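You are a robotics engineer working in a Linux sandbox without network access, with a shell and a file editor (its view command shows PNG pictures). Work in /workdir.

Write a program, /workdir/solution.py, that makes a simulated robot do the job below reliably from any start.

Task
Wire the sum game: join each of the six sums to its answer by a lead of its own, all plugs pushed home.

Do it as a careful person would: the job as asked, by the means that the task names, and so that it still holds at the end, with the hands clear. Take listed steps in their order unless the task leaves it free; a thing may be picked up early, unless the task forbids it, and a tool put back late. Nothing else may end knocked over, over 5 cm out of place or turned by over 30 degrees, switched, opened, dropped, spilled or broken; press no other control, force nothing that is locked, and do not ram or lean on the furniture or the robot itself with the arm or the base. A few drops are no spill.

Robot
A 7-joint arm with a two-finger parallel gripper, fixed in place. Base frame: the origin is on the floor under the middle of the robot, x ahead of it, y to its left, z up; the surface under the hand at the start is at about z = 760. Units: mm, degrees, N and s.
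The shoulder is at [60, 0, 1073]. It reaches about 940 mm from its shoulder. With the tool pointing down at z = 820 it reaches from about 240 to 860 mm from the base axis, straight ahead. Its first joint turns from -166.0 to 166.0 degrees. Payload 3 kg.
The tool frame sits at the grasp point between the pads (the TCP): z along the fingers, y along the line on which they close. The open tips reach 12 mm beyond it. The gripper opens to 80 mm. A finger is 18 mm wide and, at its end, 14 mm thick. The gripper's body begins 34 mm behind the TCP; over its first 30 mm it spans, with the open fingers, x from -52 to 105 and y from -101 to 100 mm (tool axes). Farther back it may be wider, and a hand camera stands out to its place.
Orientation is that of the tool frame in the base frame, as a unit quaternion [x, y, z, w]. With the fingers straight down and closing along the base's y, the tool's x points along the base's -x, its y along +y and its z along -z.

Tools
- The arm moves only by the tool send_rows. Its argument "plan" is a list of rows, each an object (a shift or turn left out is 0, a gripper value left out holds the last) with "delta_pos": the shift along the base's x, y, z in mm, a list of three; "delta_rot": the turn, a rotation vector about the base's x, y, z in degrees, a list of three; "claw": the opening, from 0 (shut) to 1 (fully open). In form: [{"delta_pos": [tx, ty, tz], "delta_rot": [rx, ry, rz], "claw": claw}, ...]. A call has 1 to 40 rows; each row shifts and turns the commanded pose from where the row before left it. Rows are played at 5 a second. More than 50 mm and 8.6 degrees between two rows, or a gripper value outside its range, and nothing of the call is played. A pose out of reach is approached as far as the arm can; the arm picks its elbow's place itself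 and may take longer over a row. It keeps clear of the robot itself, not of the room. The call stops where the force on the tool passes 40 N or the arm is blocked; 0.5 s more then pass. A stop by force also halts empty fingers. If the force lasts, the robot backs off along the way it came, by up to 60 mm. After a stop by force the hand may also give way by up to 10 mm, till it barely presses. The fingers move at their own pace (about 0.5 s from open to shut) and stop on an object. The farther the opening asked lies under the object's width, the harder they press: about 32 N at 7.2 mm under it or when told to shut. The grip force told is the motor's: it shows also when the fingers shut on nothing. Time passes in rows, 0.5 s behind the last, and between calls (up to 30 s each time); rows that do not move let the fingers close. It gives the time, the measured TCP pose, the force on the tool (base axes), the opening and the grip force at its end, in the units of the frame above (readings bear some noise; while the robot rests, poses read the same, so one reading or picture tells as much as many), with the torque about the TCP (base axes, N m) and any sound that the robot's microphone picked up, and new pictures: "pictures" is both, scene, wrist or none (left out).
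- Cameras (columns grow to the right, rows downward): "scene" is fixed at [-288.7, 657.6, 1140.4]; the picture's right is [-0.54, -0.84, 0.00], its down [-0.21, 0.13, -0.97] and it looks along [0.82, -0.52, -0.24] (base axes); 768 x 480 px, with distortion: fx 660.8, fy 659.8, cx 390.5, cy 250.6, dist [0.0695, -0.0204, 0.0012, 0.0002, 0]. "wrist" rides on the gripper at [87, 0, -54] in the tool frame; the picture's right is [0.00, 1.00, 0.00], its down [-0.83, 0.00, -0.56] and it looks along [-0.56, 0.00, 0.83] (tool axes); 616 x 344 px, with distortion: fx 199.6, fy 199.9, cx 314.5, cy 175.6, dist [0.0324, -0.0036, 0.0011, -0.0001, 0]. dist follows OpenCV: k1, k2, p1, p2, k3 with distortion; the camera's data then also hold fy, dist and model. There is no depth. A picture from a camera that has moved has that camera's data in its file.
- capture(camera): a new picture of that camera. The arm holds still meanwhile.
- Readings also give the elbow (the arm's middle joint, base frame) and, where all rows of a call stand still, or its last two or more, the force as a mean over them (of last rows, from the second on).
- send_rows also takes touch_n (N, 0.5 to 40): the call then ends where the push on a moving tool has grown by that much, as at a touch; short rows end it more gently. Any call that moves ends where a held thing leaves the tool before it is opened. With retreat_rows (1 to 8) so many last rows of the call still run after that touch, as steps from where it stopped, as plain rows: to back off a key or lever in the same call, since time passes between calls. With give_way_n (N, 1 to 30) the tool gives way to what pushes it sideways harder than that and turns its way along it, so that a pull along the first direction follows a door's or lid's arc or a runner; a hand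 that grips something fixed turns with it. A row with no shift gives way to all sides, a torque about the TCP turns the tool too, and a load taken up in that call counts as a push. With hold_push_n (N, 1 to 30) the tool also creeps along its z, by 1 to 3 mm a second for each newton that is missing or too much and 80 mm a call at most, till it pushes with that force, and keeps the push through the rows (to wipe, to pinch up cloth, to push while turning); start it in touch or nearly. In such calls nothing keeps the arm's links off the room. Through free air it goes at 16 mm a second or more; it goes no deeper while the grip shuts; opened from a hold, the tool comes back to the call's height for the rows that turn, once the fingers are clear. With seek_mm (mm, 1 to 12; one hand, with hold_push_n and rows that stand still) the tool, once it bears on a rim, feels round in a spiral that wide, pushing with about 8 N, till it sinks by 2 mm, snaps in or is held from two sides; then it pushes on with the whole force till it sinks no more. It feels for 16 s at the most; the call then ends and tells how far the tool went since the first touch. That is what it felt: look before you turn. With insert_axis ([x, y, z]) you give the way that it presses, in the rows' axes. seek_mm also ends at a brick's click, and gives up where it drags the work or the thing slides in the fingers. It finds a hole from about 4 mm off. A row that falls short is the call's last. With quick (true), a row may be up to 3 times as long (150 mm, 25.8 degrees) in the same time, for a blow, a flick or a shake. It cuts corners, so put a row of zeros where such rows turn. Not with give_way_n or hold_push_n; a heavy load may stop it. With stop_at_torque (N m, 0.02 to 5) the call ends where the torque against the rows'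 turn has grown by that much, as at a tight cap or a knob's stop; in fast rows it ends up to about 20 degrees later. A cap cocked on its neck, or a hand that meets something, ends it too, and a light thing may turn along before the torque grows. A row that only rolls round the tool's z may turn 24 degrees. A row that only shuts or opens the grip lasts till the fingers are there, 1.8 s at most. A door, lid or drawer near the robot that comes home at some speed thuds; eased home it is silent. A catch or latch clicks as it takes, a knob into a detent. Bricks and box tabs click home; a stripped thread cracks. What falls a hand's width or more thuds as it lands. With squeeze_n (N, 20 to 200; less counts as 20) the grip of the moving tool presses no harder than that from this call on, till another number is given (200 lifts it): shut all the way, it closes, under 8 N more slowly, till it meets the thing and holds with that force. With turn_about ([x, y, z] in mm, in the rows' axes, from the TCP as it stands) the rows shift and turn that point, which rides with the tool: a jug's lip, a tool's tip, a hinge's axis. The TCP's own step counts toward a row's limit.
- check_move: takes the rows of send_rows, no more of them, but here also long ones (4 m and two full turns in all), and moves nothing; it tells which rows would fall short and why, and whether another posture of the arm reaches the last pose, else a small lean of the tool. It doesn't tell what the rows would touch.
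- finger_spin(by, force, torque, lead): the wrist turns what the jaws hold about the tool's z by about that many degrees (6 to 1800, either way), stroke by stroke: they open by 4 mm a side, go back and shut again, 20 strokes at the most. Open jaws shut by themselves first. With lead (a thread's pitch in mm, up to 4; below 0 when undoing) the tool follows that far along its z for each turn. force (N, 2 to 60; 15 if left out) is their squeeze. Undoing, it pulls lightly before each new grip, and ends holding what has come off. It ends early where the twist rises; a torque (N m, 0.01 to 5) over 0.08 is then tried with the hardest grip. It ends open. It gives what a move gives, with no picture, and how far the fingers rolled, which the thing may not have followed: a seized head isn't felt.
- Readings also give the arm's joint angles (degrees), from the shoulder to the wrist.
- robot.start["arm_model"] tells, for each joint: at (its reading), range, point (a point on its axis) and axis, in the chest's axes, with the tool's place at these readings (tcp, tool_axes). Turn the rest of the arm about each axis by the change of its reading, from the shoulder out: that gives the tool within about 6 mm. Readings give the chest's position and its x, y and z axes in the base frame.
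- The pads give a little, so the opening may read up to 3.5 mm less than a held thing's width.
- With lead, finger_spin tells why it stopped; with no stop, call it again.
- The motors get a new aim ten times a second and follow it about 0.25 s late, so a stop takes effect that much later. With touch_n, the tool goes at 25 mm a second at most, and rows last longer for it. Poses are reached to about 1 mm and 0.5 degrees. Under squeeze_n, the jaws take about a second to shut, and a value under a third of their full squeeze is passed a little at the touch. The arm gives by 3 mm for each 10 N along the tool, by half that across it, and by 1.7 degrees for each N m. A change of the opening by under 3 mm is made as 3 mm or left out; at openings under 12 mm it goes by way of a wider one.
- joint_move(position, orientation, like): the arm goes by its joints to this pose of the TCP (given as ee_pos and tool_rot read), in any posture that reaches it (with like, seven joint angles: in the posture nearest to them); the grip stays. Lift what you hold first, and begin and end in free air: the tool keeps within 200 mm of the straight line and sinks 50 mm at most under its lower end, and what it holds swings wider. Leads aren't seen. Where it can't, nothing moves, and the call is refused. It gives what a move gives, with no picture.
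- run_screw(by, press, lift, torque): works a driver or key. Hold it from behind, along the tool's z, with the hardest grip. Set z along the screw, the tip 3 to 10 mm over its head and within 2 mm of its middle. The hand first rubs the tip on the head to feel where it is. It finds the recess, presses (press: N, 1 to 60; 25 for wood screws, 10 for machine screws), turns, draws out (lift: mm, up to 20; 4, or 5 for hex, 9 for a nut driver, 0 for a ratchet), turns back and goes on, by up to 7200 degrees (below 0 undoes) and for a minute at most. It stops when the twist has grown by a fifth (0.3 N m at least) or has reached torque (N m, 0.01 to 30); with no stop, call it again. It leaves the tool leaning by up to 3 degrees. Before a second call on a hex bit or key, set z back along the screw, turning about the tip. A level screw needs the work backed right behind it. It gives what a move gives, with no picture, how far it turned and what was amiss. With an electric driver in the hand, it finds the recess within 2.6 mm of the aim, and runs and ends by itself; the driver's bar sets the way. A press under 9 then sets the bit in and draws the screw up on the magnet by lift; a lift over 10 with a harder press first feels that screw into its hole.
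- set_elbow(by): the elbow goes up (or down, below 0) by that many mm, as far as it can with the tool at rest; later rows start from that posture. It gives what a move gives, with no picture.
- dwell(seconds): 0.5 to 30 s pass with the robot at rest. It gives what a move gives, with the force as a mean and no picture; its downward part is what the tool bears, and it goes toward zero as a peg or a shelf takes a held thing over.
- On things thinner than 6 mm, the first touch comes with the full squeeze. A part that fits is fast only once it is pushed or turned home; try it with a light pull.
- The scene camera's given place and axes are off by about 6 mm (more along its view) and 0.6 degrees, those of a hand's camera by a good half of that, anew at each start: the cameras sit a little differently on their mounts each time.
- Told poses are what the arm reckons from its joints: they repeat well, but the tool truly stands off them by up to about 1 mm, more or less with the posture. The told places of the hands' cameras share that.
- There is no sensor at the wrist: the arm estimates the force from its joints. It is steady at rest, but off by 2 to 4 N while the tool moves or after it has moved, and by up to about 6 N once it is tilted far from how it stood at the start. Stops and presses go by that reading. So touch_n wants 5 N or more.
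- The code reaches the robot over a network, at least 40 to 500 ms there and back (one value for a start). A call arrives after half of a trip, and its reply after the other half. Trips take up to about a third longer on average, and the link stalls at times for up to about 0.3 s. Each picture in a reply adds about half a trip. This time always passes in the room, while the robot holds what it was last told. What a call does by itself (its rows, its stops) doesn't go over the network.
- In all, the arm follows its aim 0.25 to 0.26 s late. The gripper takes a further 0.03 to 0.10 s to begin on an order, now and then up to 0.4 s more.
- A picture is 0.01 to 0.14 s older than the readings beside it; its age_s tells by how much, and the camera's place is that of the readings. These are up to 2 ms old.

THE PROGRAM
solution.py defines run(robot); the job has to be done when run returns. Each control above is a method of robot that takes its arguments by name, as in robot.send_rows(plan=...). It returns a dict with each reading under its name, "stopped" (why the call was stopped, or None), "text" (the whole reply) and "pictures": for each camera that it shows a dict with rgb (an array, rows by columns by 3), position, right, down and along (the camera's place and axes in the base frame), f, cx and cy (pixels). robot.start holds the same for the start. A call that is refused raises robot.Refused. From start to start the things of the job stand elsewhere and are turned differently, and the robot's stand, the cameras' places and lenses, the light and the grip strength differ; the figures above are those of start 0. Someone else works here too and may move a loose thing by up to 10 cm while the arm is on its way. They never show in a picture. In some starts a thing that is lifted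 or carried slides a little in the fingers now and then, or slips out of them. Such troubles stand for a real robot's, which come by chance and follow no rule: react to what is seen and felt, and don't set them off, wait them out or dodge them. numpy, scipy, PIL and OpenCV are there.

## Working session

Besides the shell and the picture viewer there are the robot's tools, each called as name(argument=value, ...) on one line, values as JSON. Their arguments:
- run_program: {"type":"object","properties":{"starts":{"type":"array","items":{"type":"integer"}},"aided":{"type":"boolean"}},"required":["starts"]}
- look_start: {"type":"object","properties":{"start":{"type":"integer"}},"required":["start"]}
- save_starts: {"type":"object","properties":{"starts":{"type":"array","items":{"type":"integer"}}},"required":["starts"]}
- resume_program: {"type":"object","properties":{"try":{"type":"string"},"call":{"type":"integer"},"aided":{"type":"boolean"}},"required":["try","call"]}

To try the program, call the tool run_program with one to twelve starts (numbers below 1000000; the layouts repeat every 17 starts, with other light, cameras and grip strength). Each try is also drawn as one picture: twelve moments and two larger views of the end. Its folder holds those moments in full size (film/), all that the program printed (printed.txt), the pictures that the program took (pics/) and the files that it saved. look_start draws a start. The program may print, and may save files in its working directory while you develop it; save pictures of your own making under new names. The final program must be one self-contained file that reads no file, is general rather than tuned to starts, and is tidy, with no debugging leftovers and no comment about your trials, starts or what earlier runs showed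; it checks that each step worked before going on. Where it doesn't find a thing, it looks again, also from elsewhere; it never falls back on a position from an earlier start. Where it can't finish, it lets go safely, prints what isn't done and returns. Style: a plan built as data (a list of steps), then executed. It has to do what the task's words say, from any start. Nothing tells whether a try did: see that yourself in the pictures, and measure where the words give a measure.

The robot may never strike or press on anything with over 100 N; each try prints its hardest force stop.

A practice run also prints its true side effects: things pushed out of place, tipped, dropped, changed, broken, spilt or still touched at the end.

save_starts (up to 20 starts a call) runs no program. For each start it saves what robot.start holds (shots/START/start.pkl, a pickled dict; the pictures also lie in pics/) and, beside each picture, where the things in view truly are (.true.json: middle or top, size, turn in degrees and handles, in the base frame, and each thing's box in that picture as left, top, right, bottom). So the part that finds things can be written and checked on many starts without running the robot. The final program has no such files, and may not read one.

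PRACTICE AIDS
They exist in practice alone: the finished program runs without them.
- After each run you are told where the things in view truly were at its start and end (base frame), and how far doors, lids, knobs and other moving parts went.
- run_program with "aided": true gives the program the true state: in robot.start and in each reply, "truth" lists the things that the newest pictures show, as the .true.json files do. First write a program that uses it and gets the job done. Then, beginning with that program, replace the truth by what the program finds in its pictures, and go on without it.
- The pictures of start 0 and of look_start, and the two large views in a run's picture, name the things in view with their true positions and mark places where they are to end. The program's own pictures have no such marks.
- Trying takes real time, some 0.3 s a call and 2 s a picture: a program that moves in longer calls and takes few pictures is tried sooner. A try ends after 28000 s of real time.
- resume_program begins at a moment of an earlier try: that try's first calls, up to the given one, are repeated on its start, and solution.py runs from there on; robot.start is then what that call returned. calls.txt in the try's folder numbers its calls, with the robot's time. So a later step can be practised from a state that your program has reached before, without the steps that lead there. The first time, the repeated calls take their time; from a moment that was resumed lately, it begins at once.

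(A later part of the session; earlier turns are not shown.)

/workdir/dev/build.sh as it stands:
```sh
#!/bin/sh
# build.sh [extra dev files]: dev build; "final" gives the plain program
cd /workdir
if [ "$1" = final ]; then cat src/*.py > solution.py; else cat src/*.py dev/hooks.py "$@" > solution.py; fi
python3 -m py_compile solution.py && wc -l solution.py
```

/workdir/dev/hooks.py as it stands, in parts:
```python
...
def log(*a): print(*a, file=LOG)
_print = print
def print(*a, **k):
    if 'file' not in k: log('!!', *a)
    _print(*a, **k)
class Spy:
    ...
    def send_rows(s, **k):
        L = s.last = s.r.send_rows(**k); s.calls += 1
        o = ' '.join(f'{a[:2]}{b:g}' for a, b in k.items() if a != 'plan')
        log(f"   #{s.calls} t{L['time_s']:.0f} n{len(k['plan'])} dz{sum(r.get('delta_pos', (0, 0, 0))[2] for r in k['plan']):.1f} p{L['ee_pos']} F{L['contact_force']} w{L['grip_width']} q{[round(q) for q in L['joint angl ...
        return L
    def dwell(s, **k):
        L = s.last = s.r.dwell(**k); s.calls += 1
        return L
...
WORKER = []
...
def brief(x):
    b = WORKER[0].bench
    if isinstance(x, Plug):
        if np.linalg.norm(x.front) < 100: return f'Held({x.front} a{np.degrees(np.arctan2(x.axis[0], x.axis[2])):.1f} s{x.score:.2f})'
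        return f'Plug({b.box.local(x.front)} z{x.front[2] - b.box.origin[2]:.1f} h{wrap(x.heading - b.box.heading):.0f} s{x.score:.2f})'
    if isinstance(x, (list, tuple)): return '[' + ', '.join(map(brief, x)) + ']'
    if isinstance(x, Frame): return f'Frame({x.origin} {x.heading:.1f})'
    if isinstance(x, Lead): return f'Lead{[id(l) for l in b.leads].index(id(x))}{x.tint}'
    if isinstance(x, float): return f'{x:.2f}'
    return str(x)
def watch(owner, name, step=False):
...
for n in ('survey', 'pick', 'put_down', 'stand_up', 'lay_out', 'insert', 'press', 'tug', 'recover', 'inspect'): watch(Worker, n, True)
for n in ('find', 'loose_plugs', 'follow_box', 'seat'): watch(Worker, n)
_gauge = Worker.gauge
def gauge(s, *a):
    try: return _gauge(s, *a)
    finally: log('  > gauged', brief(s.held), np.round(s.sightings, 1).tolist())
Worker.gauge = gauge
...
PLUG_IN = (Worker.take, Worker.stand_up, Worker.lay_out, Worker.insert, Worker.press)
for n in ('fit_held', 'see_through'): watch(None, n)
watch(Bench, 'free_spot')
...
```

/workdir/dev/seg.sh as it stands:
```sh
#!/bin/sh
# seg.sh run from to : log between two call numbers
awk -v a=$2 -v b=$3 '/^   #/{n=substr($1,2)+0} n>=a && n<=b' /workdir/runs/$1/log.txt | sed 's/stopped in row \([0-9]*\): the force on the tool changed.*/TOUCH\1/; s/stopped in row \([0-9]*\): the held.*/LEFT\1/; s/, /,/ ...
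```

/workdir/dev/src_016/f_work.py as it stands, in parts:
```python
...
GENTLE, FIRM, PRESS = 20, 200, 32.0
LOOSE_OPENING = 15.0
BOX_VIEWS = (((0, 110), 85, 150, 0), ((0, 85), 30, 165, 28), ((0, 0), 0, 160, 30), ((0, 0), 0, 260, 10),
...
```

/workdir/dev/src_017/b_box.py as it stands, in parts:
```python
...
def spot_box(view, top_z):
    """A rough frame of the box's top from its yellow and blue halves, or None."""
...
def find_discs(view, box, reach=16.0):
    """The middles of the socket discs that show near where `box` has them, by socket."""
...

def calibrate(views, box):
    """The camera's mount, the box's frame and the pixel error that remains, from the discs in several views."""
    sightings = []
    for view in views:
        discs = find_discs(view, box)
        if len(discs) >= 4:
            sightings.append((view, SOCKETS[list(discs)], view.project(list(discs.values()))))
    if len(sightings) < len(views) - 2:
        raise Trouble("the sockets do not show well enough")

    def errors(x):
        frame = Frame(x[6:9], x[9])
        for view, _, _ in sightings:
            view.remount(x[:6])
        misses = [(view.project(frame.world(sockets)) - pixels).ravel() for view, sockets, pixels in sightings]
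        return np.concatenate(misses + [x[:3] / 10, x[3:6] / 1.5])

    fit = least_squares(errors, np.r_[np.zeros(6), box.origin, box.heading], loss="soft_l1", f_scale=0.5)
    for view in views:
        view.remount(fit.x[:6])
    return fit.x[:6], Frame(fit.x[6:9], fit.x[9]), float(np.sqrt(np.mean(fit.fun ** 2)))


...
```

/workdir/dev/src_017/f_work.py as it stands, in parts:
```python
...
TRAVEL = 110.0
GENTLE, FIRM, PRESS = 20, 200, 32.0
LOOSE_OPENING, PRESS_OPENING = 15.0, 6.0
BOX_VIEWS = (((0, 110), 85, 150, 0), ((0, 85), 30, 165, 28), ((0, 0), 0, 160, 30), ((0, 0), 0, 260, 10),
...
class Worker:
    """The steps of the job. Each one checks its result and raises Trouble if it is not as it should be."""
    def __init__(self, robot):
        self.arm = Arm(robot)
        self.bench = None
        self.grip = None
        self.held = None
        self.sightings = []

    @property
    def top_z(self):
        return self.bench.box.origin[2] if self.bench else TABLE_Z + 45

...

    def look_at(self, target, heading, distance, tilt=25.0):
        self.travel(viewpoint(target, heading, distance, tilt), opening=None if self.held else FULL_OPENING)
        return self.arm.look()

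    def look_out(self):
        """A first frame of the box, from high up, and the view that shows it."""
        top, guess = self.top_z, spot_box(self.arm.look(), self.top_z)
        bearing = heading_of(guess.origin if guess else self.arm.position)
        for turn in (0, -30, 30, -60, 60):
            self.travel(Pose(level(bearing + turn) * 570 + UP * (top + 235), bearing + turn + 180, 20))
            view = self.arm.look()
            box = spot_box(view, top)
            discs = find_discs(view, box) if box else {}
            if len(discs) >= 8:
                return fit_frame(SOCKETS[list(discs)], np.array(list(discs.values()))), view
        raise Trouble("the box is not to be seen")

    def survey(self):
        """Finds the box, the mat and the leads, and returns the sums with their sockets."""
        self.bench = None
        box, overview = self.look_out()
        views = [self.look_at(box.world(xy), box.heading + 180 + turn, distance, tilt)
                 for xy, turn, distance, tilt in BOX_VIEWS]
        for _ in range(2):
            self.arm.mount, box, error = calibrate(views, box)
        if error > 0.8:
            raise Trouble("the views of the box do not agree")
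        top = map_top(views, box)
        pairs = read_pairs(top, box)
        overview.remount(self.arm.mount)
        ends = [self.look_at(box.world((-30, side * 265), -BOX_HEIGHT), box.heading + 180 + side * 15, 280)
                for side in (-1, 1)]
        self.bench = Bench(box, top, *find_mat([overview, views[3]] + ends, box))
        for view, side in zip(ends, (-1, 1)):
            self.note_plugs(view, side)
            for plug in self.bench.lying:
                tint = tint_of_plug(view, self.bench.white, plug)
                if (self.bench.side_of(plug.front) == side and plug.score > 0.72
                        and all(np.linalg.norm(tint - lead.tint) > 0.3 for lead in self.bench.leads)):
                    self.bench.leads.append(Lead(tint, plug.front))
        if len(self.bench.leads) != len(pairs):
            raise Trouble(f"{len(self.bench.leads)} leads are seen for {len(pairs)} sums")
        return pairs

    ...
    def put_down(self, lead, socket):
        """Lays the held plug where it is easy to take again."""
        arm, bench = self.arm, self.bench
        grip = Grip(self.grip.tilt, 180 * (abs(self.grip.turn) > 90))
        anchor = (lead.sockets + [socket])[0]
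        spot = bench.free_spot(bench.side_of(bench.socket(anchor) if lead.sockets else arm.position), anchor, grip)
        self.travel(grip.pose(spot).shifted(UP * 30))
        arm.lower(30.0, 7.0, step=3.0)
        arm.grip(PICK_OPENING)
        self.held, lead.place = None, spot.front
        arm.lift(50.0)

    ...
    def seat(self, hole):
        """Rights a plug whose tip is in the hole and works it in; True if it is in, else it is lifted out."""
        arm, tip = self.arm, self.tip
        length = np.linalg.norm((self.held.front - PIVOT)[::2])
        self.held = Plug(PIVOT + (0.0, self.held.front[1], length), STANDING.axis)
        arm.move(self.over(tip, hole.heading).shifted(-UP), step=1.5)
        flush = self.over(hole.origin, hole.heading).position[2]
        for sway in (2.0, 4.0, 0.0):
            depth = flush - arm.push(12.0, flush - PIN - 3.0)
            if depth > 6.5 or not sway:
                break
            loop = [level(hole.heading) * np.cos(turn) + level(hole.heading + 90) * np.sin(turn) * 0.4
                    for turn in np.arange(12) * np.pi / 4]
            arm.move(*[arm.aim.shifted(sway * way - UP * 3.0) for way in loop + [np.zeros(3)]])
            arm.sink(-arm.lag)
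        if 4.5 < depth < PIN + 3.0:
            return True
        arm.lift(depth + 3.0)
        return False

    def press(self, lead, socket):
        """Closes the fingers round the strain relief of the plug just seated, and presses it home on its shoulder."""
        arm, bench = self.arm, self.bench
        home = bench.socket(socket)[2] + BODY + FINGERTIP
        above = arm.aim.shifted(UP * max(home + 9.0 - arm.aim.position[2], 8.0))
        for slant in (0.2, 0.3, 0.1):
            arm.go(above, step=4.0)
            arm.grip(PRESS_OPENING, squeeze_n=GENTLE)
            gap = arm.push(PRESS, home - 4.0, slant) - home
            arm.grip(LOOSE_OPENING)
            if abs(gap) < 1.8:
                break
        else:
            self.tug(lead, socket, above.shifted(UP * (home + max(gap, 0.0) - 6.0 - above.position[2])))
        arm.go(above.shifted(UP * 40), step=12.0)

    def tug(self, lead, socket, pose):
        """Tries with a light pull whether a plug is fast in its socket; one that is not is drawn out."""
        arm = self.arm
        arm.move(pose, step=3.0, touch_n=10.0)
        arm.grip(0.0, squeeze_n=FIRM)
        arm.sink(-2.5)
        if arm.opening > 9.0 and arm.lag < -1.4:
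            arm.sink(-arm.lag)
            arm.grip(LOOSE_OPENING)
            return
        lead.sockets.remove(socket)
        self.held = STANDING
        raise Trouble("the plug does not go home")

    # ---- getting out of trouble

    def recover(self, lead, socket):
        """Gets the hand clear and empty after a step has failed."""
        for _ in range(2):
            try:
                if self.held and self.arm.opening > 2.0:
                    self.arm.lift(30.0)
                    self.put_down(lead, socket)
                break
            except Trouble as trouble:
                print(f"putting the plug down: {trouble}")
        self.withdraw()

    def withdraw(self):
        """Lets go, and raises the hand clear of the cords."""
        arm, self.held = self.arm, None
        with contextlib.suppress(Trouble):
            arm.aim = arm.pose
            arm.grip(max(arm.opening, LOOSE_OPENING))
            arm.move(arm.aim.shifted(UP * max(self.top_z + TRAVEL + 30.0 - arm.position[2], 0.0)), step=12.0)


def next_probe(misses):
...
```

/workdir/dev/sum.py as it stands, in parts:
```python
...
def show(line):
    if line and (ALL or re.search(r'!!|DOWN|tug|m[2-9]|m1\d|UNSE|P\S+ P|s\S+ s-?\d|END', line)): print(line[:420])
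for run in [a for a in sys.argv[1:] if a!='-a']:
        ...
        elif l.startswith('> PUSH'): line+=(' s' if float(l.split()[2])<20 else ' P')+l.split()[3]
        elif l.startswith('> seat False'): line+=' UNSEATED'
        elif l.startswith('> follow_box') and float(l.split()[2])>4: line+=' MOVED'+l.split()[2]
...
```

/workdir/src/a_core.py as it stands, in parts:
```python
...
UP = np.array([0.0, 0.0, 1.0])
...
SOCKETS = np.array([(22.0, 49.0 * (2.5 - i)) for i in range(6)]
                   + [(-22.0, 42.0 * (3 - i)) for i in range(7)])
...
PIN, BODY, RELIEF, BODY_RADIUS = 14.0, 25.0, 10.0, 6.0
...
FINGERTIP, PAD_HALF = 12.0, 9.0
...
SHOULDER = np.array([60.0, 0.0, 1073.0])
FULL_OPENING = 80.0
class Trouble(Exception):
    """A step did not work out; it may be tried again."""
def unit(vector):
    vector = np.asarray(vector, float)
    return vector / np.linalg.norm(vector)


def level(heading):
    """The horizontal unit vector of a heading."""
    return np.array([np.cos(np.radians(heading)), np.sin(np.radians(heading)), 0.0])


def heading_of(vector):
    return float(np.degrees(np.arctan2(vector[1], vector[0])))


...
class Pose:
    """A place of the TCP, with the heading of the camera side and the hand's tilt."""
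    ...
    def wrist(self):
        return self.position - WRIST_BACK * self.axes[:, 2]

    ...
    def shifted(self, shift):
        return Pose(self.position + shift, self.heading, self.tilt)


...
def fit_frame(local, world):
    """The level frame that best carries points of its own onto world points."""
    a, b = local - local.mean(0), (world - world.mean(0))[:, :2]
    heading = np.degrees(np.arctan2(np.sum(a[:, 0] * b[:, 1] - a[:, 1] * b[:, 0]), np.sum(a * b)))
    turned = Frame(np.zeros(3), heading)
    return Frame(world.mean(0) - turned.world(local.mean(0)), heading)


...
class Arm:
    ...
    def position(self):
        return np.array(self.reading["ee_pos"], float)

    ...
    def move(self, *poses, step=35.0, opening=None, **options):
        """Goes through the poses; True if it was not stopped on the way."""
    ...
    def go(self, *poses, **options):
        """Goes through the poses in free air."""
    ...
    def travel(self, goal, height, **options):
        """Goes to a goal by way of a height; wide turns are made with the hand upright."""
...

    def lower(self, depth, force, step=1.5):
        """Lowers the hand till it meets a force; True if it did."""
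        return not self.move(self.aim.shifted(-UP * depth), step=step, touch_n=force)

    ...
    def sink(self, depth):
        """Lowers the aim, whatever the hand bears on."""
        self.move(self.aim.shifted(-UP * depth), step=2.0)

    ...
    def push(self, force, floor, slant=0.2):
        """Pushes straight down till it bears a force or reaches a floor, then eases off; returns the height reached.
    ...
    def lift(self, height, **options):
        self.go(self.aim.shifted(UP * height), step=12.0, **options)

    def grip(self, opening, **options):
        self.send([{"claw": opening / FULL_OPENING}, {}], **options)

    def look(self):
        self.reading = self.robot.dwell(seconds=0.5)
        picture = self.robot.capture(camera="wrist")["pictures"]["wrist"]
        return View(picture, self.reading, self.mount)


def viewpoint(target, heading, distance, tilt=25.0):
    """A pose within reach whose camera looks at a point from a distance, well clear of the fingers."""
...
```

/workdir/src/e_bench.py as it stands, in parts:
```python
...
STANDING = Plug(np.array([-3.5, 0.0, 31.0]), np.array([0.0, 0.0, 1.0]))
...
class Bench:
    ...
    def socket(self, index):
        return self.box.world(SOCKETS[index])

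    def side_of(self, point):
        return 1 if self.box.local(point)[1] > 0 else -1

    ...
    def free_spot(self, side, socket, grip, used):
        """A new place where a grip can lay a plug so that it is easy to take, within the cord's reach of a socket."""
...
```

```bash
cd /workdir && python3 - <<'EOF'
p='/workdir/src/f_work.py'; s=open(p).read()
def sub(a,b,new):
    global s
    i=s.index(a); j=s.index(b,i); s=s[:i]+new+s[j:]
s=s.replace("LOOSE_OPENING, PRESS_OPENING = 15.0, 6.0","LOOSE_OPENING = 15.0")
s=s.replace("""        self.sightings = []

    @property
    def top_z""","""        self.sightings = []
        self.proud = 0.0

    @property
    def top_z""")
sub("    def look_at(","    def survey",'''    def look_at(self, target, heading, distance, tilt=25.0):
        self.travel(viewpoint(target, heading, distance, tilt), opening=None if self.held else FULL_OPENING)
        if not self.held:
            self.arm.untwist()
        return self.arm.look()

    def look_out(self):
        """A first frame of the box, from high up, and a view that shows all of it."""
        arm, top, start = self.arm, self.top_z, heading_of(self.arm.position)
        for turn in (0, -35, 35, -70, 70):
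            arm.go(*[Pose(level(bearing) * 570 + UP * (top + 235), bearing + 180, 20)
                     for bearing in np.linspace(heading_of(arm.position), start + turn, 5)], opening=FULL_OPENING)
            arm.untwist()
            box = place_box(arm.look(), top, 4)
            if box:
                view = self.look_at(box.origin, box.heading + 180, 300, 15)
                box = place_box(view, top, 10)
            if box:
                return box, view
        raise Trouble("the box is not to be seen")

''')
sub("        spot = bench.free_spot(","        self.travel(grip.pose(spot)",'''        side = bench.side_of(bench.socket(anchor) if lead.sockets else arm.position)
        spot = bench.free_spot(side, anchor, grip, lead.spots)
        lead.spots.append(spot)
''')
s=s.replace('''        for sway in (2.0, 4.0, 0.0):
            depth = flush - arm.push(12.0, flush - PIN - 3.0)
''','''        for force, sway in ((12.0, 2.0), (13.0, 4.0), (17.0, 0.0)):
            depth = flush - arm.push(force, flush - PIN - 3.0)
''')
s=s.replace('''        if 4.5 < depth < PIN + 3.0:
            return True
''','''        if 4.5 < depth < PIN + 3.0:
            self.proud = max(PIN - depth, 0.0)
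            return True
''')
sub("    def press(","    # ---- getting out",'''    def press(self, lead, socket):
        """Presses the plug just seated home, with the fingertips on its shoulder."""
        arm, level_z = self.arm, self.bench.socket(socket)[2] + BODY + FINGERTIP
        home, gap = arm.aim.shifted(UP * (level_z - arm.aim.position[2])), self.proud
        for slant, height in ((0.2, self.proud), (0.3, 0.0), (0.1, 0.0)):
            if not self.clasp(home, height + 1.8):
                break
            gap = arm.push(PRESS, level_z - 4.0, slant) - level_z
            arm.grip(LOOSE_OPENING)
            if -1.8 < gap < 3.0:
                return arm.lift(50.0)
        self.tug(lead, socket, home.shifted(UP * (np.clip(gap, 0.0, 6.0) - 9.0)))
        return arm.lift(60.0)

    def clasp(self, home, height):
        """Shuts the fingers on the strain relief of a plug, which is thinner than its body and thicker than its cord."""
        arm = self.arm
        for _ in range(5):
            arm.move(home.shifted(UP * height), step=4.0)
            arm.grip(0.0, squeeze_n=GENTLE)
            width = arm.opening
            if 5.5 < width < 9.0:
                return True
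            arm.grip(LOOSE_OPENING)
            height += 3.0 if width >= 9.0 else -3.0
            if height < -1.5:
                break
        return False

    def tug(self, lead, socket, pose):
        """Tries with a light pull whether a plug is fast in its socket; one that is not is drawn out."""
        arm = self.arm
        arm.move(pose, step=3.0, touch_n=10.0)
        arm.grip(0.0, squeeze_n=FIRM)
        arm.aim = arm.pose
        arm.sink(-2.5)
        if arm.opening > 5.5 and arm.lag < -1.6:
            arm.sink(-arm.lag)
            arm.grip(LOOSE_OPENING)
            return
        lead.sockets.remove(socket)
        self.held = STANDING if arm.opening > 5.5 else None
        raise Trouble("the plug does not go home")

''')
sub("    def recover(","    def withdraw",'''    def recover(self, lead, socket):
        """Gets the hand clear and empty after a step has failed. What resists a lift is let go where it is."""
        arm = self.arm
        for _ in range(2):
            try:
                if self.held and arm.opening > 2.0:
                    start = arm.aim
                    if not arm.move(start.shifted(UP * 30.0), step=3.0, touch_n=7.0):
                        arm.move(start, step=3.0)
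                        break
                    self.put_down(lead, socket)
                break
            except Trouble as trouble:
                print(f"putting the plug down: {trouble}")
        self.withdraw()

''')
s=s.replace('''            arm.move(arm.aim.shifted(UP * max(self.top_z + TRAVEL + 30.0 - arm.position[2], 0.0)), step=12.0)
''','''            arm.move(arm.aim.shifted(UP * max(self.top_z + TRAVEL + 30.0 - arm.position[2], 0.0)), step=12.0)
            arm.untwist()
''')
open(p,'w').write(s)

p='/workdir/src/b_box.py'; s=open(p).read()
s=s.replace('''def calibrate(''','''def place_box(view, top_z, least):
    """A frame of the box from one view, if at least so many of its sockets show; else None."""
    box = spot_box(view, top_z)
    discs = find_discs(view, box) if box else {}
    return fit_frame(SOCKETS[list(discs)], np.array(list(discs.values()))) if len(discs) >= least else None


def calibrate(''')
open(p,'w').write(s)

p='/workdir/src/a_core.py'; s=open(p).read()
s=s.replace('''    def lower(self''','''    def untwist(self):
        """If the upper arm has twisted far, takes the same pose with the elbow over the line to the wrist."""
        if abs(self.reading["joint angles"][2]) < 45.0:
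            return
        pose = self.pose
        with contextlib.suppress(self.robot.Refused):
            self.reading = self.robot.joint_move(position=self.position.tolist(), orientation=list(self.reading["tool_rot"]),
                                                 like=[heading_of(pose.wrist), 10.0, 0.0, 110.0, 0.0, 70.0, pose.roll])
        self.aim = self.pose

    def lower(self''')
open(p,'w').write(s)

p='/workdir/dev/hooks.py'; s=open(p).read()
s=s.replace("""q{[round(q) for q in L['joint angles'][4:]]}""","""q{[round(q) for q in L['joint angles']]}""")
s=s.replace("""    def dwell(s, **k):""","""    def joint_move(s, **k):
        try: L = s.last = s.r.joint_move(**k)
        except s.Refused as e: log('!! JOINT refused', e); raise
        finally: s.calls += 1
        log(f"!! JOINT #{s.calls} t{L['time_s']:.0f} p{L['ee_pos']} q{[round(q) for q in L['joint angles']]} {L['stopped']}")
        return L
    def dwell(s, **k):""")
s=s.replace("for n in ('find', 'loose_plugs', 'follow_box', 'seat'): watch(Worker, n)","""for n in ('find', 'loose_plugs', 'follow_box', 'seat'): watch(Worker, n)
_clasp = Worker.clasp
def clasp(s, home, height):
    n = s.arm.robot.calls; r = _clasp(s, home, height); log('  > CLASP', r, (s.arm.robot.calls - n + 1) // 3, round(s.arm.position[2] - home.position[2], 1), s.arm.opening); return r
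Worker.clasp = clasp""")
s=s.replace("('fit_held', 'see_through')","('fit_held', 'see_through', 'place_box')")
s=s.replace("    b = WORKER[0].bench\n    if isinstance(x, Plug)","    b = WORKER[0].bench\n    if isinstance(x, Pose): return 'Pose'\n    if isinstance(x, Plug)")
open(p,'w').write(s)
p='/workdir/dev/sum.py'; s=open(p).read()
s=s.replace("        elif l.startswith('> seat False')","        elif l.startswith('> CLASP') and not l.startswith('> CLASP True 1 '): line+=' CLASP'+l.split()[2][0]+l.split()[3]\n        elif l.startswith('> seat False')")
s=s.replace("!!|DOWN|","!!|DOWN|CLASP|MOVED|").replace("m[2-9]|","m[4-9]|")
open(p,'w').write(s)
EOF
cat > dev/x3.py <<'EOF'
def _run(robot):
    w = Worker(robot); a = w.arm
    def show(t):
        r = a.reading; e = np.array(r['elbow']) - SHOULDER; n = np.cross(UP, unit((a.pose.wrist - SHOULDER) * (1, 1, 0)))
        _print(t, r['time_s'], r['ee_pos'], [round(q) for q in r['joint angles']], r['elbow'], 'off', round(e @ n), 'roll', round(a.pose.roll), (r['stopped'] or '')[:80])
    show('start'); p = a.pose
    a.untwist(); show('untwist'); _print(a.reading['text'][:500])
    a.move(Pose(np.array([554., -92, 950]), 165, 25)); show('right')
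    a.move(Pose(np.array([489., 19, 900]), 90, 45)); show('pick')
    a.move(Pose(np.array([556., 500, 950]), 195, 25)); show('left')
    a.move(p); show('back')
EOF
dev/build.sh dev/x3.py
```

```text
1598 solution.py
```

resume_program(try="017_start27", call=117, aided=true)

```text
start 27: the program ran to its end; ended at 218 s after 5 calls; force stops 0; side effects: qz orange lead b is still touched; picture: runs/020_start27/film.png
truly, at the start (base frame, mm): red lead middle [508.0, 565.0, 772.0]; red plug middle [489.0, 466.0, 775.0], turned 76.0 degrees; red plug middle [527.0, 466.0, 775.0], turned 172.0 degrees; blue lead middle [584.0, 565.0, 772.0]; blue plug middle [565.0, 466.0, 775.0], turned 155.0 degrees; blue plug middle [603.0, 466.0, 775.0], turned 107.0 degrees; green lead middle [660.0, 565.0, 772.0]; green plug middle [641.0, 466.0, 775.0], turned 12.0 degrees; green plug middle [679.0, 466.0, 775.0], turned 170.0 degrees; orange lead middle [508.0, -65.0, 772.0]; orange plug middle [489.0, 34.0, 775.0], turned 155.0 degrees; orange plug middle [527.0, 34.0, 775.0], turned 11.0 degrees; purple lead middle [584.0, -65.0, 772.0]; purple plug middle [565.0, 34.0, 775.0], turned 156.0 degrees; purple plug middle [603.0, 34.0, 775.0], turned 11.0 degrees; black lead middle [660.0, -65.0, 772.0]
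truly, at the end (base frame, mm): red lead middle [508.0, 565.0, 772.0]; red plug middle [489.0, 466.0, 775.0], turned 76.0 degrees; red plug middle [527.0, 466.0, 775.0], turned 172.0 degrees; blue lead middle [584.0, 565.0, 772.0]; blue plug middle [565.0, 466.0, 775.0], turned 155.0 degrees; blue plug middle [603.0, 466.0, 775.0], turned 107.0 degrees; green lead middle [660.0, 565.0, 772.0]; green plug middle [641.0, 466.0, 775.0], turned 12.0 degrees; green plug middle [679.0, 466.0, 775.0], turned 170.0 degrees; orange lead middle [653.0, 164.0, 884.0]; orange plug middle [593.0, 124.0, 816.0], turned -91.0 degrees; orange plug middle [636.0, 227.0, 884.0], turned 160.0 degrees; purple lead middle [584.0, -65.0, 772.0]; purple plug middle [565.0, 35.0, 775.0], turned 143.0 degrees; purple plug middle [603.0, 34.0, 775.0], turned 20.0 degrees; black lead middle [660.0, -65.0, 772.0]
start 204.4 [648.8, 326.6, 915.9] [164, -48, -123, 95, -45, 62, 119] [334.9, -8.9, 1249.1] off -141 roll 94 
untwist 204.4 [648.8, 326.6, 915.9] [164, -48, -123, 95, -45, 62, 119] [334.9, -8.9, 1249.1] off -141 roll 94 
time_s: 204.4
ee_pos: [648.8, 326.6, 915.9]
tool_rot: [0.536, 0.844, 0.002, -0.002]
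contact_force: [1.2, -1.3, -1.8]
mean force: [1.17, -1.24, -1.78]
torque: [0.26, 0.32, -0.18]
grip_width: 10.6
grip_force: 34.2
joint angles: [163.6, -48.4, -123.0, 95.1, -44.9, 62.1, 118.9]
elbow: [334.9, -8.9, 1249.1]
chest position: [-0.2, 0.0, 1073.1]
chest axes: [[1.0, 0.0, 0.0], [0.0, 1.0, 0.0], [0.0, 0.0, 1.0]]
right 208.6 [554.6, -90.1, 948.7] [102, -48, -101, 112, -38, 87, 34] [191.1, -224.0, 1271.0] off -195 roll 4 
pick 211.3 [488.7, 20.8, 899.0] [81, -50, -99, 147, -12, 38, 85] [102.9, -261.1, 1264.0] off -238 roll 74 
left 214.8 [543.0, 403.4, 938.2] [164, -80, -92, 83, -53, 97, 75] [382.9, -9.0, 1123.9] off -188 roll 41 
back 217.8 [635.0, 229.1, 904.3] [143, -50, -112, 108, -54, 62, 119] [317.0, -94.9, 1251.1] off -183 roll 87
```

```bash
cd /workdir && head -5 runs/020_start27/log.txt | cut -c1-600; tail -8 runs/020_start27/calls.txt | cut -c1-400; dev/seg.sh 017_start27 0 45 130 | head -50
```

```text
!! JOINT refused it found no way there; nothing moved
   #2 t209 n13 dz34.1 p[554.6, -90.1, 948.7] F[1.1, -0.3, -0.9] w10.6 q[102, -48, -101, 112, -38, 87, 34]   
   #3 t211 n10 dz-50.0 p[488.7, 20.8, 899.0] F[0.8, -0.3, -0.9] w10.6 q[81, -50, -99, 147, -12, 38, 85]   
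   #4 t215 n14 dz50.0 p[543.0, 403.4, 938.2] F[1.3, -1.7, -2.4] w10.6 q[164, -80, -92, 83, -53, 97, 75]   
   #5 t218 n11 dz-34.1 p[635.0, 229.1, 904.3] F[0.1, -0.6, -1.5] w10.6 q[143, -50, -112, 108, -54, 62, 119]   
114 199.8 s dwell
115 199.9 s capture
116 203.2 s send_rows
117 204.4 s dwell
118 208.6 s send_rows
119 211.3 s send_rows
120 214.8 s send_rows
121 217.8 s send_rows
== survey [] #0
 #2 pic v000
 #3 n19 dz-67.0 p[557.8,-119.5,1040.3] F[0.8,-0.7,-1.2] w79.9 
 #5 pic v001
 #6 n11 dz-0.2 p[422.4,-382.3,1040.5] F[1.2,-0.3,-1.0] w79.9 
 #8 pic v002
 #9 n19 dz-0.2 p[542.4,175.1,1040.7] F[-0.1,-1.5,-0.4] w79.9 
 #11 pic v003
 #12 n15 dz-153.2 p[617.5,380.8,887.2] F[0.7,0.0,0.4] w79.9 
 #14 pic v004
 #15 n10 dz3.4 p[655.4,355.8,890.7] F[1.2,-1.5,0.7] w79.9 
 #17 pic v005
 #18 n8 dz-16.6 p[678.1,247.6,873.6] F[-0.1,-1.0,-0.4] w79.9 
 #20 pic v006
 #21 n6 dz114.3 p[626.0,247.0,988.6] F[0.9,-1.7,-1.2] w79.9 
 #23 pic v007
 #24 n7 dz-107.1 p[668.8,131.3,881.1] F[0.7,-1.6,0.9] w79.9 
 #26 pic v008
 #27 n9 dz6.0 p[622.2,112.7,887.3] F[0.1,-0.9,-1.2] w79.9 
 #29 pic v009
 #30 n11 dz76.5 p[640.1,-29.5,963.7] F[0.4,-1.6,-0.8] w79.9 
 #32 pic v010
 #33 n18 dz8.2 p[589.5,515.0,972.2] F[-0.1,-1.1,-0.4] w79.9 
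 #35 pic v011
 > survey [[3+4=7,0,10],[9-5=4,1,12],[2*6=12,2,6],[8+7=15,3,9],[18/2=9,4,11],[14-8=6,5,7]]
== pick [Lead2[ 0.7 -0.7]] #35
 #36 n16 dz-22.3 p[582.4,30.4,948.9] F[0.1,-0.7,-1.4] w79.9 
 #38 pic v012
 > loose_plugs [Plug([-125.4 -205.1] z-29.5 h89 s0.81),Plug([ -88.1 -205.8] z-29.5 h90 s0.80)]
 > find [Plug([-125.4 -205.1] z-29.5 h89 s0.81),Grip(tilt=45,turn=0)]
 #39 n21 dz-105.0 p[489.3,19.0,843.3] F[-0.2,-1.1,-1.0] w24.2 
 #41 pic v013
 > loose_plugs [Plug([-125.8 -205.3] z-29.5 h90 s0.89)]
 #42 n5 dz-51.5 p[488.9,18.9,792.1] F[0.9,-1.4,-1.8] w24.2 
 #43 n1 dz-1.9 p[488.7,19.4,789.6] F[-0.2,-1.6,-1.5] w24.2 
 #44 n6 dz-8.3 p[488.7,18.9,784.0] F[0.0,-0.8,0.0] w24.2 to7 TOUCH6
 #45 n2 dz0.0 p[488.7,18.9,784.0] F[0.6,-0.6,-0.2] w10.6 sq20 
```

```bash
cd /workdir && python3 - <<'EOF'
p='/workdir/src/a_core.py'; s=open(p).read()
i=s.index('    def untwist'); j=s.index('    def lower(self')
s=s[:i]+'''    def swing(self, pose):
        """Goes to a pose in free air by the joints, so that it ends with the elbow up and the upper arm untwisted."""
        posture = [heading_of(pose.wrist), 25.0, 0.0, 100.0, 0.0, 70.0, pose.roll]
        try:
            self.reading = self.robot.joint_move(position=pose.position.tolist(), like=posture,
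                                                 orientation=Rotation.from_matrix(pose.axes).as_quat().tolist())
            self.aim = self.pose
        except self.robot.Refused:
            self.go(pose)

    def untwist(self):
        if abs(self.reading["joint angles"][2]) > 50.0:
            self.swing(self.pose)

'''+s[j:]
open(p,'w').write(s)
p='/workdir/src/f_work.py'; s=open(p).read()
i=s.index('        for turn in (0, -35, 35, -70, 70)'); j=s.index('            box = place_box(arm.look()')
s=s[:i]+'''        arm.grip(FULL_OPENING)
        for bearing in start + np.array([0, -35, 35, 70, 0, -70]):
            arm.swing(Pose(level(bearing) * 570 + UP * (top + 235), bearing + 180, 20))
'''+s[j:]
open(p,'w').write(s)
EOF
cat > dev/x4.py <<'EOF'
def _run(robot):
    w = Worker(robot); pairs = w.survey()
    _print([p[0] for p in pairs], robot.last['time_s'], [round(q) for q in robot.last['joint angles']])
EOF
dev/build.sh dev/x4.py
```

```text
1593 solution.py
```

run_program(starts=[21,24,25,27,28])

```text
start 21: the program ran to its end; ended at 65 s after 34 calls; force stops 0; side effects: none; picture: runs/021_start21/film.png
truly, at the start (base frame, mm): red lead middle [508.0, 465.0, 772.0]; red plug middle [489.0, 366.0, 775.0], turned 76.0 degrees; red plug middle [527.0, 366.0, 775.0], turned 172.0 degrees; blue lead middle [583.0, 465.0, 772.0]; blue plug middle [565.0, 366.0, 775.0], turned 155.0 degrees; blue plug middle [603.0, 366.0, 775.0], turned 107.0 degrees; green lead middle [660.0, 465.0, 772.0]; green plug middle [641.0, 366.0, 775.0], turned 12.0 degrees; green plug middle [679.0, 366.0, 775.0], turned 170.0 degrees; orange lead middle [508.0, -165.0, 772.0]; orange plug middle [489.0, -65.0, 775.0], turned 155.0 degrees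; orange plug middle [527.0, -65.0, 775.0], turned 11.0 degrees; purple lead middle [584.0, -165.0, 772.0]; purple plug middle [565.0, -65.0, 775.0], turned 156.0 degrees; purple plug middle [603.0, -65.0, 775.0], turned 11.0 degrees; black lead middle [660.0, -164.0, 772.0]
truly, at the end (base frame, mm): red lead middle [508.0, 465.0, 772.0]; red plug middle [489.0, 366.0, 775.0], turned 76.0 degrees; red plug middle [527.0, 366.0, 775.0], turned 172.0 degrees; blue lead middle [583.0, 465.0, 772.0]; blue plug middle [565.0, 366.0, 775.0], turned 155.0 degrees; blue plug middle [603.0, 366.0, 775.0], turned 107.0 degrees; green lead middle [660.0, 465.0, 772.0]; green plug middle [641.0, 366.0, 775.0], turned 12.0 degrees; green plug middle [679.0, 366.0, 775.0], turned 170.0 degrees; orange lead middle [508.0, -165.0, 772.0]; orange plug middle [489.0, -65.0, 775.0], turned 155.0 degrees; orange plug middle [527.0, -65.0, 775.0], turned 11.0 degrees; purple lead middle [584.0, -165.0, 772.0]; purple plug middle [565.0, -65.0, 775.0], turned 156.0 degrees; purple plug middle [603.0, -65.0, 775.0], turned 11.0 degrees; black lead middle [660.0, -164.0, 772.0]
['3+4=7', '9-5=4', '2*6=12', '8+7=15', '18/2=9', '14-8=6'] 64.1 [28, 51, 14, 55, -3, 94, 24]

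start 24: the program ran to its end; ended at 49 s after 31 calls; force stops 0; side effects: none; picture: runs/021_start24/film.png
truly, at the start (base frame, mm): red lead middle [-5.0, 652.0, 772.0]; red plug middle [52.0, 569.0, 775.0], turned 121.0 degrees; red plug middle [79.0, 596.0, 775.0], turned -143.0 degrees; blue lead middle [49.0, 706.0, 772.0]; blue plug middle [106.0, 623.0, 775.0], turned -160.0 degrees; blue plug middle [133.0, 649.0, 775.0], turned 152.0 degrees; green lead middle [102.0, 760.0, 772.0]; green plug middle [159.0, 676.0, 775.0], turned 57.0 degrees; green plug middle [186.0, 703.0, 775.0], turned -145.0 degrees; orange lead middle [440.0, 207.0, 772.0]; orange plug middle [357.0, 264.0, 775.0], turned -160.0 degrees; orange plug middle [384.0, 291.0, 775.0], turned 56.0 degrees; purple lead middle [494.0, 261.0, 772.0]; purple plug middle [411.0, 318.0, 775.0], turned -159.0 degrees; purple plug middle [437.0, 345.0, 775.0], turned 56.0 degrees; black lead middle [548.0, 315.0, 772.0]
truly, at the end (base frame, mm): red lead middle [-5.0, 652.0, 772.0]; red plug middle [52.0, 569.0, 775.0], turned 121.0 degrees; red plug middle [79.0, 596.0, 775.0], turned -143.0 degrees; blue lead middle [49.0, 706.0, 772.0]; blue plug middle [106.0, 623.0, 775.0], turned -160.0 degrees; blue plug middle [133.0, 649.0, 775.0], turned 152.0 degrees; green lead middle [102.0, 760.0, 772.0]; green plug middle [159.0, 676.0, 775.0], turned 57.0 degrees; green plug middle [186.0, 703.0, 775.0], turned -145.0 degrees; orange lead middle [440.0, 207.0, 772.0]; orange plug middle [357.0, 264.0, 775.0], turned -160.0 degrees; orange plug middle [384.0, 291.0, 775.0], turned 56.0 degrees; purple lead middle [494.0, 261.0, 772.0]; purple plug middle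 [411.0, 318.0, 775.0], turned -159.0 degrees; purple plug middle [437.0, 345.0, 775.0], turned 56.0 degrees; black lead middle [548.0, 315.0, 772.0]
['3+4=7', '9-5=4', '2*6=12', '8+7=15', '18/2=9', '14-8=6'] 48.9 [89, 51, -9, 55, 14, 94, 20]

start 25: the program ran to its end; ended at 45 s after 31 calls; force stops 0; side effects: none; picture: runs/021_start25/film.png
truly, at the start (base frame, mm): red lead middle [101.0, 688.0, 772.0]; red plug middle [158.0, 604.0, 775.0], turned 121.0 degrees; red plug middle [185.0, 631.0, 775.0], turned -143.0 degrees; blue lead middle [155.0, 741.0, 772.0]; blue plug middle [212.0, 658.0, 775.0], turned -160.0 degrees; blue plug middle [239.0, 685.0, 775.0], turned 152.0 degrees; green lead middle [209.0, 795.0, 772.0]; green plug middle [266.0, 712.0, 775.0], turned 57.0 degrees; green plug middle [292.0, 739.0, 775.0], turned -145.0 degrees; orange lead middle [546.0, 243.0, 772.0]; orange plug middle [463.0, 299.0, 775.0], turned -160.0 degrees; orange plug middle [490.0, 326.0, 775.0], turned 56.0 degrees; purple lead middle [600.0, 296.0, 772.0]; purple plug middle [517.0, 353.0, 775.0], turned -159.0 degrees; purple plug middle [543.0, 380.0, 775.0], turned 56.0 degrees; black lead middle [654.0, 350.0, 772.0]
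truly, at the end (base frame, mm): red lead middle [101.0, 688.0, 772.0]; red plug middle [158.0, 604.0, 775.0], turned 121.0 degrees; red plug middle [185.0, 631.0, 775.0], turned -143.0 degrees; blue lead middle [155.0, 741.0, 772.0]; blue plug middle [212.0, 658.0, 775.0], turned -160.0 degrees; blue plug middle [239.0, 685.0, 775.0], turned 152.0 degrees; green lead middle [209.0, 795.0, 772.0]; green plug middle [266.0, 712.0, 775.0], turned 57.0 degrees; green plug middle [292.0, 739.0, 775.0], turned -145.0 degrees; orange lead middle [546.0, 243.0, 772.0]; orange plug middle [463.0, 299.0, 775.0], turned -160.0 degrees; orange plug middle [490.0, 326.0, 775.0], turned 56.0 degrees; purple lead middle [600.0, 296.0, 772.0]; purple plug middle [517.0, 353.0, 775.0], turned -159.0 degrees; purple plug middle [543.0, 380.0, 775.0], turned 56.0 degrees; black lead middle [654.0, 350.0, 772.0]
['3+4=7', '9-5=4', '2*6=12', '8+7=15', '18/2=9', '14-8=6'] 44.6 [64, 47, 25, 64, -14, 81, 26]

start 27: the program ran to its end; ended at 53 s after 34 calls; force stops 0; side effects: none; picture: runs/021_start27/film.png
truly, at the start (base frame, mm): red lead middle [508.0, 565.0, 772.0]; red plug middle [489.0, 466.0, 775.0], turned 76.0 degrees; red plug middle [527.0, 466.0, 775.0], turned 172.0 degrees; blue lead middle [584.0, 565.0, 772.0]; blue plug middle [565.0, 466.0, 775.0], turned 155.0 degrees; blue plug middle [603.0, 466.0, 775.0], turned 107.0 degrees; green lead middle [660.0, 565.0, 772.0]; green plug middle [641.0, 466.0, 775.0], turned 12.0 degrees; green plug middle [679.0, 466.0, 775.0], turned 170.0 degrees; orange lead middle [508.0, -65.0, 772.0]; orange plug middle [489.0, 34.0, 775.0], turned 155.0 degrees; orange plug middle [527.0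, 34.0, 775.0], turned 11.0 degrees; purple lead middle [584.0, -65.0, 772.0]; purple plug middle [565.0, 34.0, 775.0], turned 156.0 degrees; purple plug middle [603.0, 34.0, 775.0], turned 11.0 degrees; black lead middle [660.0, -65.0, 772.0]
truly, at the end (base frame, mm): red lead middle [508.0, 565.0, 772.0]; red plug middle [489.0, 466.0, 775.0], turned 76.0 degrees; red plug middle [527.0, 466.0, 775.0], turned 172.0 degrees; blue lead middle [584.0, 565.0, 772.0]; blue plug middle [565.0, 466.0, 775.0], turned 155.0 degrees; blue plug middle [603.0, 466.0, 775.0], turned 107.0 degrees; green lead middle [660.0, 565.0, 772.0]; green plug middle [641.0, 466.0, 775.0], turned 12.0 degrees; green plug middle [679.0, 466.0, 775.0], turned 170.0 degrees; orange lead middle [508.0, -65.0, 772.0]; orange plug middle [489.0, 34.0, 775.0], turned 155.0 degrees; orange plug middle [527.0, 34.0, 775.0], turned 11.0 degrees; purple lead middle [584.0, -65.0, 772.0]; purple plug middle [565.0, 34.0, 775.0], turned 156.0 degrees; purple plug middle [603.0, 34.0, 775.0], turned 11.0 degrees; black lead middle [660.0, -65.0, 772.0]
['3+4=7', '9-5=4', '2*6=12', '8+7=15', '18/2=9', '14-8=6'] 52.4 [50, 49, -12, 58, 14, 83, 24]

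start 28: the program ran to its end; ended at 50 s after 31 calls; force stops 0; side effects: none; picture: runs/021_start28/film.png
truly, at the start (base frame, mm): red lead middle [101.0, 617.0, 772.0]; red plug middle [158.0, 534.0, 775.0], turned 121.0 degrees; red plug middle [185.0, 560.0, 775.0], turned -143.0 degrees; blue lead middle [155.0, 671.0, 772.0]; blue plug middle [212.0, 587.0, 775.0], turned -160.0 degrees; blue plug middle [239.0, 614.0, 775.0], turned 152.0 degrees; green lead middle [209.0, 725.0, 772.0]; green plug middle [266.0, 641.0, 775.0], turned 57.0 degrees; green plug middle [292.0, 668.0, 775.0], turned -145.0 degrees; orange lead middle [546.0, 172.0, 772.0]; orange plug middle [463.0, 229.0, 775.0], turned -160.0 degrees; orange plug middle [490.0, 256.0, 775.0], turned 56.0 degrees; purple lead middle [600.0, 226.0, 772.0]; purple plug middle [517.0, 282.0, 775.0], turned -159.0 degrees; purple plug middle [543.0, 309.0, 775.0], turned 56.0 degrees; black lead middle [654.0, 280.0, 772.0]
truly, at the end (base frame, mm): red lead middle [101.0, 617.0, 772.0]; red plug middle [158.0, 534.0, 775.0], turned 121.0 degrees; red plug middle [185.0, 560.0, 775.0], turned -143.0 degrees; blue lead middle [155.0, 671.0, 772.0]; blue plug middle [212.0, 587.0, 775.0], turned -160.0 degrees; blue plug middle [239.0, 614.0, 775.0], turned 152.0 degrees; green lead middle [209.0, 725.0, 772.0]; green plug middle [266.0, 641.0, 775.0], turned 57.0 degrees; green plug middle [292.0, 668.0, 775.0], turned -145.0 degrees; orange lead middle [546.0, 172.0, 772.0]; orange plug middle [463.0, 229.0, 775.0], turned -160.0 degrees; orange plug middle [490.0, 256.0, 775.0], turned 56.0 degrees; purple lead middle [600.0, 226.0, 772.0]; purple plug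 middle [517.0, 282.0, 775.0], turned -159.0 degrees; purple plug middle [543.0, 309.0, 775.0], turned 56.0 degrees; black lead middle [654.0, 280.0, 772.0]
['3+4=7', '9-5=4', '2*6=12', '8+7=15', '18/2=9', '14-8=6'] 50.0 [72, 46, 5, 63, 2, 91, 17]
```

```bash
cd /workdir && for s in 21 24 25 27 28; do echo "-- $s"; grep -E 'JOINT|place_box' runs/021_start$s/log.txt | cut -c1-120;  grep -o 'q\[[^]]*\]' runs/021_start$s/log.txt | awk -F, '{printf "%s", $3} END{print ""}'; done
```

```text
-- 21
!! JOINT #2 t4 p[358.7, 442.6, 1040.0] q[45, 12, 12, 106, 0, 83, 5] None
!! JOINT #5 t9 p[547.9, 156.3, 1040.4] q[2, 8, 16, 111, -1, 82, 3] None
  > place_box Frame([613.7 148.6 805. ] 0.3)
  > place_box Frame([615.1 148.1 805. ] 0.3)
 -18 12 16 13 24 11 7 8 4 -6 -3 14
-- 24
!! JOINT #2 t4 p[-1.0, 569.7, 1039.8] q[94, 18, 2, 96, 1, 86, 5] None
  > place_box Frame([288.4 503.7 805. ] 45.0)
  > place_box Frame([293.7 503.5 805. ] 44.8)
 35 2 -14 0 -9 -14 -16 -20 -32 -31 -9
-- 25
!! JOINT #2 t3 p[492.9, 284.9, 1040.0] q[19, 9, 15, 110, -1, 82, 4] None
  > place_box Frame([401.5 535.7 805. ] 44.9)
  > place_box Frame([400.4 540.4 805. ] 44.9)
 2 15 24 35 22 18 21 14 5 11 25
-- 27
!! JOINT #2 t3 p[280.9, 495.8, 1039.9] q[64, 13, 1, 104, 1, 84, 5] None
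!! JOINT #5 t7 p[515.2, 243.7, 1040.7] q[41, 8, -14, 110, 3, 82, 0] None
  > place_box Frame([616.7 246.6 805. ] 0.0)
  > place_box Frame([615.  246.6 805. ] -0.1)
 0 1 -14 -17 -2 -10 -14 -18 -21 -34 -30 -12
-- 28
!! JOINT #2 t3 p[552.0, 143.1, 1039.8] q[32, 8, -16, 111, 3, 82, -1] None
  > place_box Frame([460.5 406.2 805. ] 44.6)
  > place_box Frame([402.3 467.3 805. ] 44.8)
 1 -16 0 14 3 -2 -2 -8 -18 -14 5
```

```bash
cd /workdir && sed -i 's/level(bearing) \* 570/level(bearing) * 600/' src/f_work.py && dev/build.sh
```

```text
1590 solution.py
```

run_program(starts=[28,30], aided=true)

```text
start 28: the program ran to its end; ended at 1152 s after 766 calls; force stops 1, the hardest at 41 N; side effects: none; picture: runs/022_start28/film.png
truly, at the start (base frame, mm): red lead middle [101.0, 617.0, 772.0]; red plug middle [158.0, 534.0, 775.0], turned 121.0 degrees; red plug middle [185.0, 560.0, 775.0], turned -143.0 degrees; blue lead middle [155.0, 671.0, 772.0]; blue plug middle [212.0, 587.0, 775.0], turned -160.0 degrees; blue plug middle [239.0, 614.0, 775.0], turned 152.0 degrees; green lead middle [209.0, 725.0, 772.0]; green plug middle [266.0, 641.0, 775.0], turned 57.0 degrees; green plug middle [292.0, 668.0, 775.0], turned -145.0 degrees; orange lead middle [546.0, 172.0, 772.0]; orange plug middle [463.0, 229.0, 775.0], turned -160.0 degrees; orange plug middle [490.0, 256.0, 775.0], turned 56.0 degrees; purple lead middle [600.0, 226.0, 772.0]; purple plug middle [517.0, 282.0, 775.0], turned -159.0 degrees; purple plug middle [543.0, 309.0, 775.0], turned 56.0 degrees; black lead middle [654.0, 280.0, 772.0]
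truly, at the end (base frame, mm): red lead middle [358.0, 563.0, 836.0]; red plug middle [296.0, 544.0, 816.0], turned -60.0 degrees; red plug middle [399.0, 504.0, 816.0], turned 79.0 degrees; blue lead middle [336.0, 504.0, 841.0]; blue plug middle [329.0, 573.0, 816.0], turned -74.0 degrees; blue plug middle [415.0, 426.0, 816.0], turned 81.0 degrees; green lead middle [419.0, 480.0, 860.0]; green plug middle [325.0, 515.0, 816.0], turned -58.0 degrees; green plug middle [503.0, 400.0, 816.0], turned 20.0 degrees; orange lead middle [429.0, 456.0, 837.0]; orange plug middle [474.0, 367.0, 816.0], turned -25.0 degrees; orange plug middle [364.0, 539.0, 816.0], turned 173.0 degrees; purple lead middle [506.0, 426.0, 847.0]; purple plug middle [444.0, 396.0, 816.0], turned -13.0 degrees; purple plug middle [468.0, 435.0, 816.0], turned 143.0 degrees; black lead middle [446.0, 434.0, 861.0]
All sums are joined to their answers.

start 30: the program ran to its end; ended at 2061 s after 1434 calls; force stops 0; side effects: none; picture: runs/022_start30/film.png
truly, at the start (base frame, mm): red lead middle [101.0, 688.0, 772.0]; red plug middle [158.0, 604.0, 775.0], turned 121.0 degrees; blue lead middle [155.0, 741.0, 772.0]; blue plug middle [212.0, 658.0, 775.0], turned -160.0 degrees; blue plug middle [239.0, 685.0, 775.0], turned 152.0 degrees; green lead middle [209.0, 795.0, 772.0]; green plug middle [266.0, 712.0, 775.0], turned 57.0 degrees; green plug middle [292.0, 739.0, 775.0], turned -145.0 degrees; orange lead middle [546.0, 243.0, 772.0]; orange plug middle [463.0, 299.0, 775.0], turned -160.0 degrees; orange plug middle [490.0, 326.0, 775.0], turned 56.0 degrees; purple lead middle [600.0, 296.0, 772.0]; purple plug middle [517.0, 353.0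, 775.0], turned -159.0 degrees; purple plug middle [543.0, 380.0, 775.0], turned 56.0 degrees; black lead middle [654.0, 350.0, 772.0]; black plug middle [570.0, 407.0, 775.0], turned 85.0 degrees
truly, at the end (base frame, mm): red lead middle [321.0, 601.0, 839.0]; red plug middle [296.0, 617.0, 816.0], turned -57.0 degrees; red plug middle [399.0, 576.0, 816.0], turned -136.0 degrees; blue lead middle [336.0, 574.0, 830.0]; blue plug middle [330.0, 645.0, 816.0], turned -67.0 degrees; blue plug middle [414.0, 497.0, 816.0], turned 79.0 degrees; green lead middle [415.0, 537.0, 850.0]; green plug middle [326.0, 587.0, 816.0], turned -42.0 degrees; green plug middle [502.0, 471.0, 816.0], turned 6.0 degrees; orange lead middle [424.0, 526.0, 838.0]; orange plug middle [473.0, 437.0, 816.0], turned -32.0 degrees; orange plug middle [364.0, 610.0, 816.0], turned -166.0 degrees; purple lead middle [478.0, 524.0, 833.0]; purple plug middle [444.0, 467.0, 816.0], turned -20.0 degrees; purple plug middle [468.0, 506.0, 816.0], turned 161.0 degrees; black lead middle [445.0, 504.0, 853.0]
truly, parts that move: pocket game power switch turns from 0 (shut) to 50 (open) degrees: -0 at the start, -0 to -0 on the way, -0 at the end; cell tester test button slides from 0 (shut) to 3 (open) mm: -0 at the start, -0 to -0 on the way, -0 at the end; module fan turns from 0 (shut) to 360 (open) degrees: 0 at the start, 0 to 0 on the way, 0 at the end
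the second plug for 2*6=12: the plug does not go home
the second plug for 2*6=12: no plug of the lead is seen where it can be taken
the second plug for 2*6=12: no plug of the lead is seen where it can be taken
the second plug for 2*6=12: no plug of the lead is seen where it can be taken
the second plug for 9-5=4: the plug is not where it was seen
the second plug for 9-5=4: the plug is not where it was seen
the second plug for 9-5=4: no plug of the lead is seen where it can be taken
the second plug for 9-5=4: no plug of the lead is seen where it can be taken
the second plug for 2*6=12: no plug of the lead is seen where it can be taken
the second plug for 2*6=12: no plug of the lead is seen where it can be taken
the second plug for 2*6=12: no plug of the lead is seen where it can be taken
the second plug for 2*6=12: no plug of the lead is seen where it can be taken
the second plug for 9-5=4: no plug of the lead is seen where it can be taken
the second plug for 9-5=4: no plug of the lead is seen where it can be taken
the second plug for 9-5=4: no plug of the lead is seen where it can be taken
the second plug for 9-5=4: no plug of the lead is seen where it can be taken
the second plug for 2*6=12: the pin does not find the hole
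Not done: the second plug for 9-5=4.
```

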